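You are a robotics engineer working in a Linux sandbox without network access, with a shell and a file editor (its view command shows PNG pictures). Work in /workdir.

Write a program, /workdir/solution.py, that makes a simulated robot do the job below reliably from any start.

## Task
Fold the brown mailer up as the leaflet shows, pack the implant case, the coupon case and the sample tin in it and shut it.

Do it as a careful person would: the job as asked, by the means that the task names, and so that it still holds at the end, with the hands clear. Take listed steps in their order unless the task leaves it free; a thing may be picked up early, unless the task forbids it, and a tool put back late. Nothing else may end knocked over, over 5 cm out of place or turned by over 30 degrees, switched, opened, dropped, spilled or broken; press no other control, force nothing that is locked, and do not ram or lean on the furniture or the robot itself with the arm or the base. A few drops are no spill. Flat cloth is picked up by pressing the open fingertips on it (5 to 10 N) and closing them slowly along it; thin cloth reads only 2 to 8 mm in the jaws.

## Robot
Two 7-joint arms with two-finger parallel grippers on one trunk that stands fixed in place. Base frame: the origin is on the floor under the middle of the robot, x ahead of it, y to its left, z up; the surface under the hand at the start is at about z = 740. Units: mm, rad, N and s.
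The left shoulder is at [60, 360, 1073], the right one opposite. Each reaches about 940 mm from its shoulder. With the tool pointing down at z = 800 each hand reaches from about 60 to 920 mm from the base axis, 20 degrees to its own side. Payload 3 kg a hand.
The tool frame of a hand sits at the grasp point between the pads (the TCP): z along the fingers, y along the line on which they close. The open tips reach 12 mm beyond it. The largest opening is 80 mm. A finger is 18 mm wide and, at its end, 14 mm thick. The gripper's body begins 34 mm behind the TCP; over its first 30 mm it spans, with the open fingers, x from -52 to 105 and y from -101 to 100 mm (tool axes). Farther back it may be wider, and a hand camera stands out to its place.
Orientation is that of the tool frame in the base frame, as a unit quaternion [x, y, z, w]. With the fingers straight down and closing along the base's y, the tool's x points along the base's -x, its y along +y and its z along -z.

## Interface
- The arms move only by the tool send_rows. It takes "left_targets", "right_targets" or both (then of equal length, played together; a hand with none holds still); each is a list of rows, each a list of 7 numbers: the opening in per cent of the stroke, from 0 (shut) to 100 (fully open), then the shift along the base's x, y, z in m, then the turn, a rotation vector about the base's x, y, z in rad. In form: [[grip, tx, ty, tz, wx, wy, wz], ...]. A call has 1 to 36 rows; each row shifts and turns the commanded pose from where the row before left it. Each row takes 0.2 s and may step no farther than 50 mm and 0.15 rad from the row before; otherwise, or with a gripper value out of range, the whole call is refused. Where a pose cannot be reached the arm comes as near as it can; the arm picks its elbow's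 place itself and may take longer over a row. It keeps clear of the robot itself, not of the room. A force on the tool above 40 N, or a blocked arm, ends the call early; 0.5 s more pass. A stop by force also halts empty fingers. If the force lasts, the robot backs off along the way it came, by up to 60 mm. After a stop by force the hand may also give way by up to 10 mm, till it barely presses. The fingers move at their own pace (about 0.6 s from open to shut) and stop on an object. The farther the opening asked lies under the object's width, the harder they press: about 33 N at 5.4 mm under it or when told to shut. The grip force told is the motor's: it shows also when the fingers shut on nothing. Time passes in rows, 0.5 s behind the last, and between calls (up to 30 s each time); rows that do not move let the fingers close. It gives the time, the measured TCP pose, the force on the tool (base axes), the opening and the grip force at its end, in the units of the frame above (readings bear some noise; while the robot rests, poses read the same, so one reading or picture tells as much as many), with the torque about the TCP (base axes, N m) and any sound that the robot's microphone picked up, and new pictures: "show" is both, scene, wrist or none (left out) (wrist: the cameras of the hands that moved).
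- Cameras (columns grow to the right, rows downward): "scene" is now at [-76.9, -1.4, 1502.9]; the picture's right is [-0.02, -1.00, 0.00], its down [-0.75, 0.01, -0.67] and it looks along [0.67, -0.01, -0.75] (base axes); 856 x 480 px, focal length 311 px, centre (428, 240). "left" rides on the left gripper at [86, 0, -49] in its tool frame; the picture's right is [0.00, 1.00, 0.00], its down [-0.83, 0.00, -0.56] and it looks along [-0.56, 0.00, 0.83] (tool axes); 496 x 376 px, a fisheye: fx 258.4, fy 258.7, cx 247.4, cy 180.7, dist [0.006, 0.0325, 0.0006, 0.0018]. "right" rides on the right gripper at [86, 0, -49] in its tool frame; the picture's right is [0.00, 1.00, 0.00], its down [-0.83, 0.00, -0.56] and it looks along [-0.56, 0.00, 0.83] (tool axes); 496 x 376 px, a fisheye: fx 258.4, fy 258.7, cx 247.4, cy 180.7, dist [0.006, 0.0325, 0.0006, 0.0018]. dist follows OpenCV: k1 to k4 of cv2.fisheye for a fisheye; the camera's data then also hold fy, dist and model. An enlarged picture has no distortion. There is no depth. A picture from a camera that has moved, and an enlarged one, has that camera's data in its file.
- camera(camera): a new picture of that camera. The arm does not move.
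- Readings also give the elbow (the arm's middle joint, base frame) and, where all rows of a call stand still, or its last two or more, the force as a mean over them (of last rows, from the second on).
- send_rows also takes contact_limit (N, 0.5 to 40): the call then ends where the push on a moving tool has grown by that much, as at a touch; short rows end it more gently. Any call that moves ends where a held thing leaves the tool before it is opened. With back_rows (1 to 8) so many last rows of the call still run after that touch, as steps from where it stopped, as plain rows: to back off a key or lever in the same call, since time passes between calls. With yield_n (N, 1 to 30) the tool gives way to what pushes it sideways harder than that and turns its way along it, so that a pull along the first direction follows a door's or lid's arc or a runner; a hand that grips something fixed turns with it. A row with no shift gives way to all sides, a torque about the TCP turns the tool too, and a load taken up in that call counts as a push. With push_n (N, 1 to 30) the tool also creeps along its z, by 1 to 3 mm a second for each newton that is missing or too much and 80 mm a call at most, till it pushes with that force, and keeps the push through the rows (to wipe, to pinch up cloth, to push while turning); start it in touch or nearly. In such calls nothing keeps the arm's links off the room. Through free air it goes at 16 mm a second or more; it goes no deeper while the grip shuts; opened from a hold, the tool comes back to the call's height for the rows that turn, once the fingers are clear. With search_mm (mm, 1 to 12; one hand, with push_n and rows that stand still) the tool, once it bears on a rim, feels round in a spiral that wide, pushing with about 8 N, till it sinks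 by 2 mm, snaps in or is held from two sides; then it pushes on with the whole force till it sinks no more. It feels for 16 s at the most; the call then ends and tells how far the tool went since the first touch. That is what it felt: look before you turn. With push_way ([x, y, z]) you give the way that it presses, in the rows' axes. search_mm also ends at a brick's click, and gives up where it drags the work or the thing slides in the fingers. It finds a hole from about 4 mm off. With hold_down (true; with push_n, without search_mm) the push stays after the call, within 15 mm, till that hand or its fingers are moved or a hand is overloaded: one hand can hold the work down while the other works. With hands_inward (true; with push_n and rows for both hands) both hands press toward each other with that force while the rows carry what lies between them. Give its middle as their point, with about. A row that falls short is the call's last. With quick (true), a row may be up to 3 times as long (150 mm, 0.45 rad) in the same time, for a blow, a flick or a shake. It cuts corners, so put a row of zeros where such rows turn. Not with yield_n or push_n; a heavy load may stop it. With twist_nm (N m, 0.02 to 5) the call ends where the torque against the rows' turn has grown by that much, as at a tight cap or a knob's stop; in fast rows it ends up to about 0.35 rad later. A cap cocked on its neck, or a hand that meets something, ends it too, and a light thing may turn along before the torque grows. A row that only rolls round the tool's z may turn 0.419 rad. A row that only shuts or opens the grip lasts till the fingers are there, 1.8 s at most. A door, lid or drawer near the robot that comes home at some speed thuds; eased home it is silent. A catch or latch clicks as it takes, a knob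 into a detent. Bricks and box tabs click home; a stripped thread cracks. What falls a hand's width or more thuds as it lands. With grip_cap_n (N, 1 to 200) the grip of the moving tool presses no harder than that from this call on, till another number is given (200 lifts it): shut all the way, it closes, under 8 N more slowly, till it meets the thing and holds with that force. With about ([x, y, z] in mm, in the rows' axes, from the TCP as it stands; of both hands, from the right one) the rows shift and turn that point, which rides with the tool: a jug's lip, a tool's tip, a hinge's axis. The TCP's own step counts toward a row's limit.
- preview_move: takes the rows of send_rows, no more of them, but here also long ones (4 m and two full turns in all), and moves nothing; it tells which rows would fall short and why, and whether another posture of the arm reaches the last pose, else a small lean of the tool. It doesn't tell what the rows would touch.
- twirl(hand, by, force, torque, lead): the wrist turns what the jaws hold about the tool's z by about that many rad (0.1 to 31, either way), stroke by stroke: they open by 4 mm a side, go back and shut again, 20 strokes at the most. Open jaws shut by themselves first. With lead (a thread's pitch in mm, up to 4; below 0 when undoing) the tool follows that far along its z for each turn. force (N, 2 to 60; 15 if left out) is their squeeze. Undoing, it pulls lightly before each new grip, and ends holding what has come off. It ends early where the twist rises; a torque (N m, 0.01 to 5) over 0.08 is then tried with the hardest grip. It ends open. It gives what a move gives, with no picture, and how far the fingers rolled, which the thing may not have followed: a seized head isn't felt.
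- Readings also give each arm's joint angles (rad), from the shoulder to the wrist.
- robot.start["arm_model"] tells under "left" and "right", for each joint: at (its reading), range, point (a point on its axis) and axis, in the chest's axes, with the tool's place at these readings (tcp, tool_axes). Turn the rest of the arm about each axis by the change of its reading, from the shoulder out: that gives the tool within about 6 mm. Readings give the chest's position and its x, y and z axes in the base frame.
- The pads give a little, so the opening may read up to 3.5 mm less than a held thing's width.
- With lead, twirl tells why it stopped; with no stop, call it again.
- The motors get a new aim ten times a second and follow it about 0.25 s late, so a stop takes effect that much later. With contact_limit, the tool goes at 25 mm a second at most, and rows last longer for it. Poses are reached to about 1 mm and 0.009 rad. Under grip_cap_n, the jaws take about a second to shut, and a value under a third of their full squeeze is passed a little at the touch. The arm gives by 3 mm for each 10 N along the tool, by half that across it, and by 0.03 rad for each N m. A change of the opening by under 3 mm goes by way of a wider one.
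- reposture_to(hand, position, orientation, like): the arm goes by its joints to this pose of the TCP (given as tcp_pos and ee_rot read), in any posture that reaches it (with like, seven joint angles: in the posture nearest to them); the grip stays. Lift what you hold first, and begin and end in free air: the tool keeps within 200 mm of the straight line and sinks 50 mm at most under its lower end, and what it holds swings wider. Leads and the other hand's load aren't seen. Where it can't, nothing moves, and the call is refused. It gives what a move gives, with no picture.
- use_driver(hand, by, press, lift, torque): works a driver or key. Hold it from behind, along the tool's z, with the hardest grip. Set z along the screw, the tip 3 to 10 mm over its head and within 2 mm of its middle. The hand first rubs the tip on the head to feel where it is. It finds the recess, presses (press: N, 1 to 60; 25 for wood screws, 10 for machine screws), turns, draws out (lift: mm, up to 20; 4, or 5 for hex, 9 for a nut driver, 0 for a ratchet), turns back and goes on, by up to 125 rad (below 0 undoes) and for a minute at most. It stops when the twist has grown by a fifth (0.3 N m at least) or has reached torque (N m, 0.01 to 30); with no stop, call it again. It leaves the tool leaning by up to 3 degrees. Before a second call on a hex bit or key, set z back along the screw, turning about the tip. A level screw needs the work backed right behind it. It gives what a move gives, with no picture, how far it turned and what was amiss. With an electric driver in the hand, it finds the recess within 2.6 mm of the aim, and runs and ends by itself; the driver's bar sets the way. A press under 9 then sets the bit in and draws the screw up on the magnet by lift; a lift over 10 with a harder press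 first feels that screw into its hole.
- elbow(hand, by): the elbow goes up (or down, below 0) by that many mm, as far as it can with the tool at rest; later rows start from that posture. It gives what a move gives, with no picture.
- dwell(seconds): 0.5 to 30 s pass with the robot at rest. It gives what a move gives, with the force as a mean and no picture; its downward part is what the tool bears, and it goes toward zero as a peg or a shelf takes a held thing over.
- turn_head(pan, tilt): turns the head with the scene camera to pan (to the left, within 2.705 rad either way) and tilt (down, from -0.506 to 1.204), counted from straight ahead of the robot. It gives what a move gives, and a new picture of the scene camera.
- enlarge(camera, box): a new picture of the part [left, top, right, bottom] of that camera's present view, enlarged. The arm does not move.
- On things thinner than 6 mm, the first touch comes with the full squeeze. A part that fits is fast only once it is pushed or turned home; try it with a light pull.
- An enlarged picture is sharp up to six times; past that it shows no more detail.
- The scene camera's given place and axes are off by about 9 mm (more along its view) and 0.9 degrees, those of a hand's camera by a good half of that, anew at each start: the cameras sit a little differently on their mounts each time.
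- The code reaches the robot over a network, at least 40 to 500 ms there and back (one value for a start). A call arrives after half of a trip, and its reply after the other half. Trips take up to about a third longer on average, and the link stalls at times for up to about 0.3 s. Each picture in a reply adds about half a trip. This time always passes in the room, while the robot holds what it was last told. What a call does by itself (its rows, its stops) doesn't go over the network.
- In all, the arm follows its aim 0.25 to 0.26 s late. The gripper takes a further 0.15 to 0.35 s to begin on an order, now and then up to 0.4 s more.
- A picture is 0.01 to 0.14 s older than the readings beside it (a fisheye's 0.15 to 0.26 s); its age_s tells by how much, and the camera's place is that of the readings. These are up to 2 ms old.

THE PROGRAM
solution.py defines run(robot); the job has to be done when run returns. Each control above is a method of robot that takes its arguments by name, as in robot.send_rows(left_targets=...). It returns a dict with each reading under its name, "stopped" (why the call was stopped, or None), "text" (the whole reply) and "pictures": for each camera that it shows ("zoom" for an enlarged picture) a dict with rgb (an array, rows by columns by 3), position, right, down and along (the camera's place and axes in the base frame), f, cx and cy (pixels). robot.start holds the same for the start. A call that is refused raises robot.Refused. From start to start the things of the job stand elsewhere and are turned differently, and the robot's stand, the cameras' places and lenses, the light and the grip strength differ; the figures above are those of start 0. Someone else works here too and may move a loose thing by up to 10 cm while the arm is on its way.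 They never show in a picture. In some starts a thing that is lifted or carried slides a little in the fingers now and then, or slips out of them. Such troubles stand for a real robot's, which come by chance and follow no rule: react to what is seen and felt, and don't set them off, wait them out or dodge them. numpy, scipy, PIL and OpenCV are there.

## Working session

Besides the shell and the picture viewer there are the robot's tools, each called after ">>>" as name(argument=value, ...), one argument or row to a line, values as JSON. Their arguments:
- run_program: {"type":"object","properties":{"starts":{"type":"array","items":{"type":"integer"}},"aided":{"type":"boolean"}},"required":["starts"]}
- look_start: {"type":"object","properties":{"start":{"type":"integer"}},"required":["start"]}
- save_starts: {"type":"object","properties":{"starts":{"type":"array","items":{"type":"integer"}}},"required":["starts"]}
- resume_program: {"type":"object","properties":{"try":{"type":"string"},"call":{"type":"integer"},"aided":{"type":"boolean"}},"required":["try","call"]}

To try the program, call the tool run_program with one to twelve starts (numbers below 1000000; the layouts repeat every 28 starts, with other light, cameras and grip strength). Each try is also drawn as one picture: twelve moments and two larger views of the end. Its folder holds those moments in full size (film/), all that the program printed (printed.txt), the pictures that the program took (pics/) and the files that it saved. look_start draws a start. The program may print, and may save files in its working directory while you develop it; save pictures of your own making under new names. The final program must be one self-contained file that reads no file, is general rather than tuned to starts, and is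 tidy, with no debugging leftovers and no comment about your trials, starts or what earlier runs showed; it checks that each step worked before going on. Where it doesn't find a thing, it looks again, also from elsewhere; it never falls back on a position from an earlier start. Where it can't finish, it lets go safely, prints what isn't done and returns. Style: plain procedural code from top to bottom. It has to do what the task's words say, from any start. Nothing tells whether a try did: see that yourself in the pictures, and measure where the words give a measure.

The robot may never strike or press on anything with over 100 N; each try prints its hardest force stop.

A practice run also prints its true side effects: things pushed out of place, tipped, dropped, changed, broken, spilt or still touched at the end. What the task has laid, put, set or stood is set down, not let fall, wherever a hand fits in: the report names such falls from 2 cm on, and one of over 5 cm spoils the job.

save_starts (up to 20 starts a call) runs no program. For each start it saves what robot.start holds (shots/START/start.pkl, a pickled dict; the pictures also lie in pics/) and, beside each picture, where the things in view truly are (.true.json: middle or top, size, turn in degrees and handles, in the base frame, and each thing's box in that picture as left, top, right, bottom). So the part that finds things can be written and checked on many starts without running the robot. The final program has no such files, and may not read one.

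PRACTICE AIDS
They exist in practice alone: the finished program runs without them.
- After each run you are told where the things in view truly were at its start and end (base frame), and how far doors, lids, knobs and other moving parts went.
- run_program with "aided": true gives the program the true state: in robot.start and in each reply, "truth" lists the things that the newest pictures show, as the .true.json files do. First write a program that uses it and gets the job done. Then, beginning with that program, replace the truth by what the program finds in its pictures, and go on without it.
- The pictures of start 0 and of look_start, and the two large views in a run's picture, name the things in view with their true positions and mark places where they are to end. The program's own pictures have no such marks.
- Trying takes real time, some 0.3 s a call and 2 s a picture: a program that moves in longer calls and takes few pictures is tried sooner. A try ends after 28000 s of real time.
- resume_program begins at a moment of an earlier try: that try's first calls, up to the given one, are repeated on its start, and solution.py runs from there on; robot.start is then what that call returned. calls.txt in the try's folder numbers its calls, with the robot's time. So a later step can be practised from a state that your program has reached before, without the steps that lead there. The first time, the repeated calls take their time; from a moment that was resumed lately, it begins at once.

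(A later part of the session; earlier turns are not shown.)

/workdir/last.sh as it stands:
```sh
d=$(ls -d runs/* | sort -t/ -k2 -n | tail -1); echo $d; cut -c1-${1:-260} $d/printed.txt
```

>>> resume_program(
  try="061_start13",
  call=93,
  aided=true,
)

```text
start 13: the program ran to its end; ended at 267 s after 82 calls; force stops 0; side effects: lab box left inner is still touched; picture: runs/062_start13/film.png
truly, at the start (base frame, mm): brown mailer middle [507.0, 42.0, 741.0], turned -115.0 degrees; implant case middle [521.0, 401.0, 749.0], turned -108.0 degrees; brown mailer inside top [511.0, 40.0, 743.0], turned -115.0 degrees; coupon case middle [466.0, -266.0, 748.0], turned -75.0 degrees; sample tin middle [633.0, -331.0, 749.0], turned -96.0 degrees; brown mailer left wall top middle [577.0, 193.0, 741.0], turned to -0.0 degrees (shut 90.0, open 0.0); brown mailer left inner wall middle [592.0, 226.0, 741.0], turned to -0.0 degrees (shut 90.0, open 0.0); brown mailer left outer wall middle [561.0, 158.0, 741.0], turned to -0.0 degrees (shut 90.0, open 0.0); brown mailer left back ear middle [631.0, 109.0, 741.0], turned to 0.0 degrees (shut 90.0, open 0.0); brown mailer left front ear middle [478.0, 180.0, 741.0], turned to -0.0 degrees (shut 90.0, open 0.0); brown mailer left lid wing middle [706.0, 68.0, 741.0], turned to 0.0 degrees (shut 90.0, open 0.0); brown mailer right lid wing middle [616.0, -127.0, 741.0], turned to 0.0 degrees (shut 90.0, open 0.0); brown mailer back wall middle [585.0, 6.0, 741.0], turned to -0.0 degrees (shut 90.0, open 0.0); brown mailer front wall middle [429.0, 78.0, 741.0], turned to 0.0 degrees (shut 90.0, open 0.0); brown mailer lid middle [662.0, -30.0, 741.0], turned to -0.0 degrees (shut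 90.0, open 0.0); brown mailer right back ear middle [536.0, -96.0, 741.0], turned to 0.0 degrees (shut 90.0, open 0.0)
truly, at the end (base frame, mm): brown mailer middle [491.0, -1.0, 742.0], turned -90.0 degrees; implant case middle [521.0, 401.0, 749.0], turned -108.0 degrees; brown mailer inside top [495.0, -1.0, 743.0], turned -90.0 degrees; coupon case middle [468.0, -275.0, 748.0], turned -84.0 degrees; sample tin middle [633.0, -331.0, 749.0], turned -96.0 degrees; brown mailer left wall top middle [492.0, 165.0, 741.0], turned to -0.7 degrees (shut 90.0, open 0.0); brown mailer left inner wall middle [492.0, 202.0, 741.0], turned to 0.7 degrees (shut 90.0, open 0.0); brown mailer left outer wall middle [491.0, 127.0, 742.0], turned to -0.0 degrees (shut 90.0, open 0.0); brown mailer left front ear middle [450.0, 94.0, 780.0], turned to 78.0 degrees (shut 90.0, open 0.0); brown mailer left back ear middle [544.0, 97.0, 781.0], turned to 69.5 degrees (shut 90.0, open 0.0); brown mailer right back ear middle [542.0, -98.0, 781.0], turned to 72.2 degrees (shut 90.0, open 0.0); brown mailer right front ear middle [449.0, -95.0, 780.0], turned to 77.9 degrees (shut 90.0, open 0.0); brown mailer right lid wing middle [630.0, -109.0, 803.0], turned to 0.0 degrees (shut 90.0, open 0.0); brown mailer back wall middle [562.0, -1.0, 770.0], turned to 55.6 degrees (shut 90.0, open 0.0); brown mailer right outer wall middle [490.0, -129.0, 742.0], turned to 0.2 degrees (shut 90.0, open 0.0); brown mailer front wall middle [428.0, 0.0, 774.0], turned to 70.5 degrees (shut 90.0, open 0.0)
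truly, parts that move: brown mailer left wall top turns from 90 (shut) to 0 (open) degrees: -0 at the start, -0.7 to -0 on the way, -0.7 at the end; brown mailer left inner wall turns from 90 (shut) to 0 (open) degrees: -0 at the start, -0 to 0.7 on the way, 0.7 at the end; brown mailer left outer wall turns from 90 (shut) to 0 (open) degrees: -0 at the start, -0 to 0.1 on the way, -0 at the end; brown mailer left back ear turns from 90 (shut) to 0 (open) degrees: 0 at the start, -2.4 to 136.4 on the way, 69.5 at the end; brown mailer left front ear turns from 90 (shut) to 0 (open) degrees: -0 at the start, -28.6 to 151.6 on the way, 78 at the end; brown mailer left lid wing turns from 90 (shut) to 0 (open) degrees: 0 at the start, -1.8 to 0.2 on the way, -0.5 at the end; brown mailer right lid wing turns from 90 (shut) to 0 (open) degrees: 0 at the start, 0 to 0 on the way, 0 at the end; brown mailer back wall turns from 90 (shut) to 0 (open) degrees: -0 at the start, -0 to 137.1 on the way, 55.6 at the end
.0
     #36 ang: tR=-1 eLB=-1 iR=1 eRF=-11 eRB=-1 B=52 box [0. 0. 2.] yaw -90 tilt 0
#37 (134, 101, 66, 34) t=203.7 | l [-90.2  83.7  34.9] F[0.  0.8 0. ] w80.0
     #38 ang: tR=-1 iR=1 eLB=-1 B=51 eRF=-11 eRB=-1 Lid=-50 box [0. 0. 2.] yaw -90 tilt 0
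#39 (131, 80, 48, 36) t=205.3 | l [-87.   64.5  36.2] F[0.  0.2 0.1] w80.0
     #40 ang: tR=-1 iR=1 eLB=6 B=69 eRB=-1 eRF=-11 eLF=78 Lid=-50 box [0. 0. 2.] yaw -90 tilt 0
#41 (128, 60, 48, 38) t=206.4 | l [-81.7  54.3  39.5] F[-0.9  0.2 -0.1] w80.0
     #42 ang: tR=-1 iR=1 eLB=22 B=79 eRB=-1 eLF=78 eRF=-11 Lid=-50 box [0. 0. 2.] yaw -90 tilt 0
#43 (124, 38, 48, 38) t=207.6 | l [-77.2  42.7  39.7] F[-2.8  0.4 -0.9] w80.0
     #44 ang: tR=-1 iR=1 eLB=53 B=80 eLF=78 eRB=-1 eRF=-11 Lid=-50 box [0. 0. 2.] yaw -90 tilt 0
#45 (110, 22, 48, 38) t=209.0 | l [-64.   35.1  38.5] F[-1.1  0.9  0.8] w80.0
     #46 ang: tR=-1 iR=1 eLB=80 B=77 eLF=78 eRB=-1 eRF=-11 Lid=-50 box [0. 0. 2.] yaw -90 tilt 0
#47 (92, 20, 46, 38) t=210.6 | l [-47.7  32.6  39.1] F[-0.5  0.5  0.3] w80.0
     #48 ang: tR=-1 iR=1 eLB=98 B=61 eLF=78 eRB=-1 eRF=-11 F=70 Lid=-50 box [0. 0. 2.] yaw -90 tilt 0
#49 (78, 28, 44, 38) t=212.0 | l [-32.7  35.6  37.9] F[-1.4  0.   0.8] w80.0
     #50 ang: tR=-1 iR=1 eLB=120 B=58 eRB=-1 eRF=-11 eLF=78 F=70 Lid=-50 box [0. 0. 2.] yaw -90 tilt 0
#51 (69, 38, 44, 38) t=213.1 | l [-23.4  40.   37.6] F[-0.1 -0.7 -0.2] w80.0
     #52 ang: tR=-1 iR=1 B=52 eLB=136 eRF=-11 eRB=-1 F=70 Lid=-50 eLF=78 box [0. 0. 2.] yaw -90 tilt 0
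    free #55 ang: tR=-1 iR=1 eRF=-11 eRB=-1 eLB=70 eLF=78 B=53 F=70 box [0. 0. 2.] yaw -90 tilt 0
[0.5, 0.3, 0.1, 2.3, -0.0, 0.6, 0.7]
#62 holder t=229.8 | l [-179.9   -0.2    3.5] F[-2.  -5.8 20.4] w60.3 | r [179.3   1.4   3.6] F[ 0.3 -2.1 18.9] w60.0
[0.3, 0.5, 0.1, 2.5, 0.3, 0.2, -1.4]
#63 eased t=231.2 | r [179.    0.2   4.1] F[-0.2  0.3 -0.2] w59.9
     #66 ang: eLF=78 eLB=70 eRF=-10 eRB=-1 box [0. 0. 2.] yaw -90 tilt 0
#72 over t=249.8 | r [ 20.8 -40.5  38.5] F[ 0.1 -0.5  0.3] w80.0
     #73 ang: iL=1 F=70 eRF=152 eLF=78 eLB=70 B=53 eRB=-1 box [0. 1. 2.] yaw -90 tilt 0
    free #76 ang: tL=-1 iL=1 eLF=78 eRF=78 eLB=70 F=70 eRB=-1 B=53 box [0. 1. 2.] yaw -90 tilt 0
[0.3, 0.2, 0.3, 2.4, -0.1, 0.5, 0.6]
#78 over t=262.8 | r [22.  41.8 39.7] F[ 1.  -0.7  0.9] w80.0
     #79 ang: tL=-1 iL=1 B=55 eRB=142 eLF=78 Lid=-50 eLB=70 F=70 eRF=78 box [0. 0. 1.] yaw -90 tilt 0
    free #82 ang: tL=-1 iL=1 eLF=78 eLB=70 eRB=72 eRF=78 B=56 F=70 box [0. 0. 2.] yaw -90 tilt 0
[0.5, 0.3, 0.1, 2.3, -0.0, 0.6, 0.7]
```

```bash
cd /workdir; ./last.sh 170 | head -24
```

```text
runs/062_start13
#7 pinch t=151.3 | l [-35.7 -51.5  45.8] F[0.5 1.  1.4] w2.8 | r [154.6   0.5   5.2] F[ 0.8 -0.7 25.5] w59.9
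#8 eased t=152.7 | r [155.2   0.1   5.8] F[ 0.5 -0.1  0.7] w59.9
    carried #16 ang: F=86 eLF=-11 B=57 eRF=-11 eLB=-1 Lid=-50 eRB=-1 box [ 1. -0.  2.] yaw -90 tilt 0
#22 holder t=179.3 | l [-34.2 -52.5 139.5] F[-0.4  0.   0.6] w48.2 | r [180.2   0.7   3.6] F[ 1.8 -6.  20.8] w60.0
[0.3, 0.5, 0.1, 2.5, 0.3, 0.2, -1.4]
     #23 ang: eRF=-11 eRB=-1 F=86 eLF=-11 B=57 eLB=-1 box [ 1. -0.  2.] yaw -90 tilt 0
#29 over t=193.9 | l [-22.3 -41.2  38.8] F[-2.   0.9  1.1] w80.0
     #30 ang: tR=-1 iR=1 F=69 eLF=152 eRB=-1 eRF=-11 B=57 eLB=-1 box [0. 0. 2.] yaw -90 tilt 0
    free #33 ang: tR=-1 iR=1 eRB=-1 eRF=-11 eLF=78 F=70 eLB=-1 B=57 box [0. 0. 2.] yaw -90 tilt 0
[0.3, 0.2, 0.3, 2.4, -0.1, 0.6, 0.6]
#35 (162, 101, 66, 34) t=201.9 | l [-118.9   83.7   35.4] F[ 0.4 -0.7  0.2] w80.0
     #36 ang: tR=-1 eLB=-1 iR=1 eRF=-11 eRB=-1 B=52 box [0. 0. 2.] yaw -90 tilt 0
#37 (134, 101, 66, 34) t=203.7 | l [-90.2  83.7  34.9] F[0.  0.8 0. ] w80.0
     #38 ang: tR=-1 iR=1 eLB=-1 B=51 eRF=-11 eRB=-1 Lid=-50 box [0. 0. 2.] yaw -90 tilt 0
#39 (131, 80, 48, 36) t=205.3 | l [-87.   64.5  36.2] F[0.  0.2 0.1] w80.0
     #40 ang: tR=-1 iR=1 eLB=6 B=69 eRB=-1 eRF=-11 eLF=78 Lid=-50 box [0. 0. 2.] yaw -90 tilt 0
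#41 (128, 60, 48, 38) t=206.4 | l [-81.7  54.3  39.5] F[-0.9  0.2 -0.1] w80.0
     #42 ang: tR=-1 iR=1 eLB=22 B=79 eRB=-1 eLF=78 eRF=-11 Lid=-50 box [0. 0. 2.] yaw -90 tilt 0
#43 (124, 38, 48, 38) t=207.6 | l [-77.2  42.7  39.7] F[-2.8  0.4 -0.9] w80.0
     #44 ang: tR=-1 iR=1 eLB=53 B=80 eLF=78 eRB=-1 eRF=-11 Lid=-50 box [0. 0. 2.] yaw -90 tilt 0
#45 (110, 22, 48, 38) t=209.0 | l [-64.   35.1  38.5] F[-1.1  0.9  0.8] w80.0
     #46 ang: tR=-1 iR=1 eLB=80 B=77 eLF=78 eRB=-1 eRF=-11 Lid=-50 box [0. 0. 2.] yaw -90 tilt 0
#47 (92, 20, 46, 38) t=210.6 | l [-47.7  32.6  39.1] F[-0.5  0.5  0.3] w80.0
```

```bash
cd /workdir; ls; ls dev; cat mk.sh last.sh
```

```text
dev
last.sh
mk.sh
mont.py
pics
rect.py
runs
shots
show.py
solution.py
start0
arm.py
card.py
e1.py
e10.py
e11.py
e12.py
e13.py
e14.py
e15.py
e16.py
e17.py
e18.py
e19.py
e2.py
e20.py
e21.py
e22.py
e23.py
e24.py
e25.py
e26.py
e27.py
e28.py
e29.py
e3.py
e30.py
e31.py
e32.py
e33.py
e34.py
e35.py
e36.py
e37.py
e38.py
e4.py
e5.py
e6.py
e7.py
e8.py
e9.py
edge.py
geo.py
handview.py
lib0.py
lib1.py
rectall.py
steps.py
steps2.py
t_arm.py
#!/bin/sh
cat dev/lib0.py dev/arm.py dev/card.py dev/lib1.py dev/steps.py dev/steps2.py dev/$1.py > solution.py
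d=$(ls -d runs/* | sort -t/ -k2 -n | tail -1); echo $d; cut -c1-${1:-260} $d/printed.txt
```

```bash
cd /workdir; cat dev/lib0.py dev/arm.py dev/card.py
```

```text
import numpy as np, cv2
from scipy.spatial.transform import Rotation as Rot, Slerp
np.set_printoptions(precision=1, suppress=True, linewidth=200)
S = {}
DOWN = Rot.from_quat([0, 1, 0, 0])
def A(*a): return np.array(a, float)
def begin(robot):
    S['robot'] = robot; S['r'] = robot.start
    S['grip'] = {h: min(100, max(0, robot.start[h + '_grip_width'] / 0.8)) for h in ('left', 'right')}
    for h in S['grip']:
        if S['grip'][h] < 6: S['grip'][h] = 0
def call(name, **kw):
    r = getattr(S['robot'], name)(**kw)
    S['n'] = S.get('n', 0) + 1
    if 'left_tcp_pos' in r: S['r'] = r
    return r
def pose(h):
    r = S['r']; return A(*r[h + '_tcp_pos']), Rot.from_quat(r[h + '_ee_rot'])
def rep(tag='',hands='lr'):
    r = S['r']
    print('#%d %s t=%.1f' % (S.get('n',0), tag, r['clock']), *['| %s %s F%s w%.1f' % (h[0], A(*r[h + '_tcp_pos']), A(*r[h + '_contact_force']), r[h+'_grip_width']) for h in ('left', 'right') if h[0] in hands])
    for l in r['text'].split('\n'):
        if not any(l.startswith(k) for k in ('clock','left_','right_','chest','head pan','left joints','right joints')): print('    >', l[:110])
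def play(paths, **kw):
    """paths: hand -> list of (p, R) one per row"""
    n = max(len(v) for v in paths.values())
    rows = {}
    for h, path in paths.items():
        p, R = pose(h); rr = []
        for i in range(n):
            w = path[min(i, len(path) - 1)]
            if len(w) > 2: S['grip'][h] = w[2]
            rr.append([float(S['grip'][h]), *((w[0] - p) / 1000).tolist(), *(w[1] * R.inv()).as_rotvec().tolist()])
            p, R = w[0], w[1]
        rows[h] = rr
    for i in range(0, n, 36):
        r = call('send_rows', **{h + '_targets': rr[i:i + 36] for h, rr in rows.items()}, **kw)
        if r['stopped']: break
    return r
def line(p0, R0, p1, R1, step=40, turn=0.13, n=None):
    w = (R1 * R0.inv()).as_rotvec()
    n = n or max(1, int(np.ceil(max(np.linalg.norm(p1 - p0) / step, np.linalg.norm(w) / turn))))
    return [(p0 + (p1 - p0) * k / n, Rot.from_rotvec(w * k / n) * R0) for k in range(1, n + 1)]
def route(h, pts, step=40, turn=0.13):
    p, R = pose(h); out = []
    for w in pts:
        q, Q = w[0], (w[1] if w[1] is not None else R)
        seg = line(p, R, A(*q), Q, w[3] if len(w)>3 else step, turn)
        if len(w) > 2 and w[2] is not None: seg = [s + (w[2],) for s in seg]
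        out += seg; p, R = A(*q), Q
    return out
def move(h, *pts, step=40, **kw):
    return play({h: route(h, pts, step)}, **kw)
def Rz(d): return Rot.from_euler('z', d, degrees=True)
def Rx(d): return Rot.from_euler('x', d, degrees=True)
def Ry(d): return Rot.from_euler('y', d, degrees=True)
def project(pic, P):
    d = np.atleast_2d(P) - A(*pic['position'])
    x, y, z = d @ A(*pic['right']), d @ A(*pic['down']), d @ A(*pic['along'])
    if pic.get('model') == 'fisheye':
        r = np.hypot(x, y) + 1e-9; t = np.arctan2(r, z); k = pic['dist']
        s = t * (1 + k[0] * t**2 + k[1] * t**4 + k[2] * t**6 + k[3] * t**8) / r
        return np.c_[pic['cx'] + pic['f'] * x * s, pic['cy'] + pic['fy'] * y * s]
    return np.c_[pic['cx'] + pic['f'] * x / z, pic['cy'] + pic.get('fy', pic['f']) * y / z]
def zoom_at(P, half=200, cam='scene'):
    pic = S.get('scene') or S['robot'].start['pictures']['scene']
    c = project(pic, P)[0]
    w = half * pic['f'] / np.linalg.norm(A(*P) - pic['position']); h = w * 480 / 856
    return call('enlarge', camera=cam, box=[int(c[0] - w), int(c[1] - h), int(c[0] + w), int(c[1] + h)])
def angles(r):
    print('    angles:', {t['name'].replace('brown mailer ', ''): t['now'] for t in r.get('truth', []) if 'now' in t}, [(t['centre'], t['yaw'], t['tilt']) for t in r.get('truth', []) if t['name'] == 'brown mailer'])

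def raw(h, rows, **kw):
    return call('send_rows', **{h+'_targets': [[S['grip'][h], *(np.array(w[:3])/1000).tolist(), *(list(w[3:]) or [0,0,0])] for w in rows]}, **kw)
ZT = 740.0
def set_box(r):
    t = [t for t in r['truth'] if t['name'] == 'brown mailer'][0]
    S['c'] = A(t['centre'][0], t['centre'][1], ZT); S['Rb'] = Rz(t['yaw'])
def B(u, v, z): return S['c'] + S['Rb'].apply([u, v, z])
def Bv(u, v, z): return S['Rb'].apply([u, v, z])
def inB(p): return S['Rb'].inv().apply(A(*p) - S['c'])
def tool(cam, lean=0, toward=0):
    """camera side at azimuth cam (box frame), body leaning toward azimuth toward"""
    t = np.radians(toward)
    return S['Rb'] * Rot.from_rotvec(np.radians(lean) * A(-np.sin(t), np.cos(t), 0)) * Rz(cam - 180) * DOWN
def at(P, R, local): return A(*P) - R.apply(local)
def repb(tag='', hands='lr'):
    r = S['r']
    print('#%d %s t=%.1f' % (S.get('n',0), tag, r['clock']), *['| %s %s F%s w%.1f' % (h[0], inB(A(*r[h + '_tcp_pos'])+pose(h)[1].apply([0,0,12])), S['Rb'].inv().apply(r[h + '_contact_force']), r[h+'_grip_width']) for h in ('left', 'right') if h[0] in hands])
    for l in r['text'].split('\n'):
        if not any(l.startswith(k) for k in ('clock','left_','right_','chest','head pan','left joints','right joints','stops so far')): print('    >', l[:130])
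def look(half=200, P=(0,0,30)):
    r = zoom_at(B(*P), half)
    print('    ang:', {t['name'].replace('brown mailer ', ''): t['now'] for t in r.get('truth', []) if abs(t.get('now',0))>0.4}, [(t['centre'], t['yaw'], t['tilt']) for t in r.get('truth', []) if t['name'] == 'brown mailer'])
    return r
def force(h): return S['Rb'].inv().apply(S['r'][h+'_contact_force'])
def resume(robot):
    begin(robot)
    r=call('camera',camera='scene'); S['scene']=r['pictures']['scene']; set_box(r)
def mean(h,n=8):
    raw(h,[[0,0,0]]*n); return force(h)
SHORT={'front wall':'F','back wall':'B','lid':'Lid','tuck flap':'T','left front ear':'eLF','right front ear':'eRF','left back ear':'eLB','right back ear':'eRB','left outer wall':'oL','right outer wall':'oR','left wall top':'tL','right wall top':'tR','left inner wall':'iL','right inner wall':'iR','left lid wing':'wL','right lid wing':'wR'}
def look(half=200, P=(0,0,30), tag='', setbox=False):
    r = zoom_at(B(*P), half)
    T = r.get('truth', [])
    print('    %s #%d ang:' % (tag, S['n']), ' '.join('%s=%.0f' % (SHORT.get(t['name'].replace('brown mailer ', ''), t['name']), t['now']) for t in T if abs(t.get('now',0))>0.6), *['box %s yaw %.0f tilt %s' % (inB(t['centre']), t['yaw'], t['tilt']) for t in T if t['name'] == 'brown mailer'])
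    if setbox: set_box(r)
    return r
def tip(P, R, local=(0,0,12.3)): return at(B(*P), R, local)
def touch(h, n=22):
    raw(h, [[0,0,-1]]*n, contact_limit=2)
def hold(h, N=25):
    touch(h); raw(h, [[0,0,0]]*6, push_n=N, hold_down=True, push_way=[0,0,-1])
def arc_rows(out, L, degs):
    th = np.radians(degs); o = A(*out, 0)
    return [Bv(*(o*L*(np.cos(b)-np.cos(a)) + A(0,0,L*(np.sin(b)-np.sin(a))))) for a,b in zip(th,th[1:])]
def load(h, out, N):
    way = Bv(-out[0], -out[1], 0).tolist()
    for i in range(4):
        raw(h, [[0,0,0]]*6, push_n=N, push_way=way); f = force(h)[:2] @ A(*out)
        if f > 0.75*N: break
    return way
def touch(h, N=3, **kw):
    for i in range(4):
        raw(h, [[0,0,0]]*5, push_n=N, push_way=[0,0,-1], **kw)
        if force(h)[2] > 0.6*N: return
    print('no touch')
def hold(h, N=25):
    touch(h); touch(h, N, hold_down=True)
def edge_lift(h, out, L, gap, degs=(0,10,19,27,35), over=(2.5,5,6.5,7,7)):
    o = A(*out, 0); th = np.radians(degs)
    pts = [o*(-gap-over[0])*k for k in (0,0.4,0.8,1,1)] + [o*(-gap - w + L*(np.cos(t)-1)) + A(0,0,L*np.sin(t)) for t, w in zip(th[1:], over[1:])]
    return raw(h, [Bv(*(b-a)) for a, b in zip(pts, pts[1:])])
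SIDE = {'left': 1, 'right': -1}
def other(h): return 'left' if h == 'right' else 'right'
def rodrigues(a, t):
    K = np.array([[0, -a[2], a[1]], [a[2], 0, -a[0]], [-a[1], a[0], 0]])
    return np.eye(3) + np.sin(t) * K + (1 - np.cos(t)) * K @ K
def arm_setup(start):
    S['arm'] = {}
    C, c = np.array(start['chest axes']).T, A(*start['chest position'])
    for h, m in start['arm_model'].items():
        if h not in SIDE: continue
        ax = np.array(m['axis']) @ C.T
        S['arm'][h] = dict(at=A(*m['at']), lim=np.array(m['range']), pt=np.array(m['point']) @ C.T + c, ax=ax / np.linalg.norm(ax, axis=1)[:, None],
                           tcp=C @ A(*m['tcp']) + c, R=C @ np.array(m['tool_axes']).T)
def fk(h, q):
    m = S['arm'][h]; R, t = np.eye(3), np.zeros(3); pts, axes = [], []
    for p, a, d in zip(m['pt'], m['ax'], q - m['at']):
        pts.append(R @ p + t); axes.append(R @ a)
        Q = rodrigues(a, d); t = t + R @ (p - Q @ p); R = R @ Q
    return np.array(pts), np.array(axes), R @ m['tcp'] + t, R @ m['R']
def swivel(h, pts):
    d = pts[4] - pts[0]; d /= np.linalg.norm(d)
    out = np.cross([0, 0, 1], d); out /= np.linalg.norm(out); up = np.cross(d, out)
    e = pts[3] - pts[0]
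    return np.arctan2(SIDE[h] * e @ out, e @ up)
def ik(h, p, R, q, tilt=None, n=40):
    lim = S['arm'][h]['lim']; M = R.as_matrix(); q = q.copy()
    for _ in range(n):
        pts, axes, t, T = fk(h, q)
        e = np.r_[(p - t) / 300, Rot.from_matrix(M @ T.T).as_rotvec()]
        J = np.vstack([np.cross(axes, t - pts).T / 300, axes.T])
        if tilt is not None:
            s = swivel(h, pts)
            g = [(swivel(h, fk(h, q + 1e-4 * np.eye(7)[i])[0]) - s) / 1e-4 if i < 4 else 0 for i in range(7)]
            J, e = np.vstack([J, g]), np.r_[e, tilt - s]
        if np.abs(e).max() < 1e-3: return q
        dq = J.T @ np.linalg.solve(J @ J.T + 1e-3 * np.eye(len(e)), e)
        q = np.clip(q + dq / max(1, np.abs(dq).max() / 0.5), lim[:, 0], lim[:, 1])
    return None
def margin(h, q):
    lim = S['arm'][h]['lim']; return np.minimum(q - lim[:, 0], lim[:, 1] - q)
def posture(h, p, R, tilts=(15, 5, 25, 35, -5)):
    best = None
    for k, tilt in enumerate(tilts):
        for q7 in (-2.4, -0.8, 0.8):
            q = ik(h, p, R, A(0.2, 0.3, 0.2, 2.0, 0, 1.0, q7), np.radians(tilt))
            if q is None: continue
            cost = 0.1 * k + np.sum(np.maximum(0, 0.5 - margin(h, q)) ** 2) * 4 + 0.05 * (q[0] ** 2 + q[2] ** 2)
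            if best is None or cost < best[0]: best = cost, q
    return None if best is None else best[1]
def spheres(h, q):
    pts, axes, t, T = fk(h, q); z = T[:, 2]
    seg = [(pts[1], pts[3], 65), (pts[3], pts[4], 62), (pts[4], t - 207 * z, 58), (t - 250 * z, t - 130 * z, 52)]
    return [(a + (b - a) * s, r) for a, b, r in seg for s in np.linspace(0, 1, 8)]
def gap(ql, qr):
    a, b = spheres('left', ql), spheres('right', qr)
    return min(np.linalg.norm(p - q) - r - s for p, r in a for q, s in b)
def joints(h): return A(*S['r'][h + '_joint angles'])
def goto(h, p, R, grip=None):
    if 'arm' not in S: arm_setup(S['robot'].start if 'arm_model' in S['robot'].start else ARM0)
    q = posture(h, p, R)
    if grip is not None and grip != S['grip'][h]:
        S['grip'][h] = grip; raw(h, [[0, 0, 0]])
    r = call('reposture_to', hand=h, position=[float(x) for x in p], orientation=R.as_quat().tolist(), like=q.tolist())
    if np.abs(joints(h) - q).max() > 0.3: print('   posture differs', h, q, joints(h))
    return r
ARM0 = {'arm_model': {'left': {'at': [0.1302, 0.07208, 0.07906, 1.95547, -0.00628, 1.11422, 0.21223], 'range': [[-2.86234, 2.86234], [-1.72788, 1.72788], [-2.86234, 2.86234], [0.10472, 3.03687], [-2.86234, 2.86234], [-0.57596, 3.12414], [-3.64774, 2.07694]], 'point': [[60.0, 360.0, 0.0], [60.0, 360.0, 0.0], [82.6, 357.0, 315.2], [163.1, 339.9, 309.3], [535.7, 260.3, 214.0], [535.7, 260.3, 214.0], [621.7, 241.8, 107.0]], 'axis': [[0.0, 0.0, -1.0], [0.1298, 0.9915, 0.0], [-0.0714, 0.0094, -0.9974], [0.2076, 0.9782, -0.0057], [-0.8775, 0.1888, 0.4409], [0.2104, 0.9776, 0.0], [0.0, 0.0, 1.0]], 'slides': [False, False, False, False, False, False, False], 'tcp': [621.7, 241.8, 7.0], 'tool_axes': [[-1.0, -0.0004, 0.0], [-0.0004, 1.0, 0.0], [0.0, 0.0, -1.0]]}, 'right':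 {'at': [0.08988, -0.07086, 0.07679, 2.39267, 0.0075, 0.81961, 0.16092], 'range': [[-2.86234, 2.86234], [-1.72788, 1.72788], [-2.86234, 2.86234], [0.10472, 3.03687], [-2.86234, 2.86234], [-0.57596, 3.12414], [-3.64774, 2.07694]], 'point': [[60.0, -360.0, 0.0], [60.0, -360.0, 0.0], [37.7, -362.0, 315.2], [118.9, -348.3, 321.0], [451.4, -293.6, 119.2], [451.4, -293.6, 119.2], [538.2, -279.5, 12.2]], 'axis': [[0.0, 0.0, 1.0], [-0.0897, 0.996, 0.0], [-0.0705, -0.0063, 0.9975], [-0.1656, 0.9862, -0.0054], [0.7214, 0.1174, -0.6825], [-0.1606, 0.987, 0.0], [0.0, 0.0, -1.0]], 'slides': [False, False, False, False, False, False, False], 'tcp': [538.2, -279.5, -87.8], 'tool_axes': [[-1.0, -0.0003, 0.0], [-0.0003, 1.0, 0.0], [0.0, 0.0, -1.0]]}}, 'chest axes': [[1.0, 0.0004, 0.0], [-0.0004, 1.0, 0.0], [0.0, 0.0, 1.0]], 'chest position': [-0.1, 0.1, 1073.0]}
def mirror(poly): return [(-u, v) for u, v in poly][::-1]
def rect(u0, u1, v0, v1): return [(u0, v0), (u1, v0), (u1, v1), (u0, v1)]
def make_panels():
    P = {'base': (None, None, None, rect(-93.5, 93.5, -51.5, 51.5)),
         'F': ('base', (0, -51.5), (-1, 0), rect(-90, 90, -120.5, -51.5)),
         'B': ('base', (0, 51.5), (1, 0), rect(-90, 90, 51.5, 120.5)),
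         'Lid': ('B', (0, 120.5), (1, 0), rect(-82, 82, 120.5, 220)),
         'T': ('Lid', (0, 220), (1, 0), [(-76.7, 220), (76.7, 220), (76.7, 262), (74, 272), (67, 279.3), (57, 282), (-57, 282), (-67, 279.3), (-74, 272), (-76.7, 262)])}
    ear = [(90, 54), (137.4, 54), (137.4, 103), (113, 117), (90, 118)]
    for s, n in ((1, 'R'), (-1, 'L')):
        m = (lambda p: p) if s > 0 else mirror
        P['e' + n + 'B'] = ('B', (s * 90, 0), (0, -s), m(ear))
        P['e' + n + 'F'] = ('F', (s * 90, 0), (0, -s), m([(u, -v) for u, v in ear][::-1]))
        P['o' + n] = ('base', (s * 93.5, 0), (0, -s), m(rect(93.5, 162.5, -52.5, 52.5)))
        P['t' + n] = ('o' + n, (s * 162.5, 0), (0, -s), m(rect(162.5, 169.3, -50, 50)))
        P['i' + n] = ('t' + n, (s * 169.3, 0), (0, -s), m([(169.3, -48.3), (236, -45.5), (236, 45.5), (169.3, 48.3)]))
        P['w' + n] = ('Lid', (s * 82, 0), (0, -s), m([(82, 122), (100, 125), (116, 133), (131, 146), (142.3, 163), (142.3, 192), (82, 212.5)]))
    return P
PANELS = make_panels()
def frames(ang):
    """panel -> (R, t): flat point (u, v, z) -> box frame"""
    out = {}
    for n, (parent, p, a, _) in PANELS.items():
        if parent is None: out[n] = np.eye(3), np.zeros(3); continue
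        Q = rodrigues(A(*a, 0), np.radians(ang.get(n, 0))); p = A(*p, 1.5); R, t = out[parent]
        out[n] = R @ Q, t + R @ (p - Q @ p)
    return out
def on(n, u, v, ang, z=1.5):
    R, t = frames(ang)[n]; return R @ A(u, v, z) + t
```

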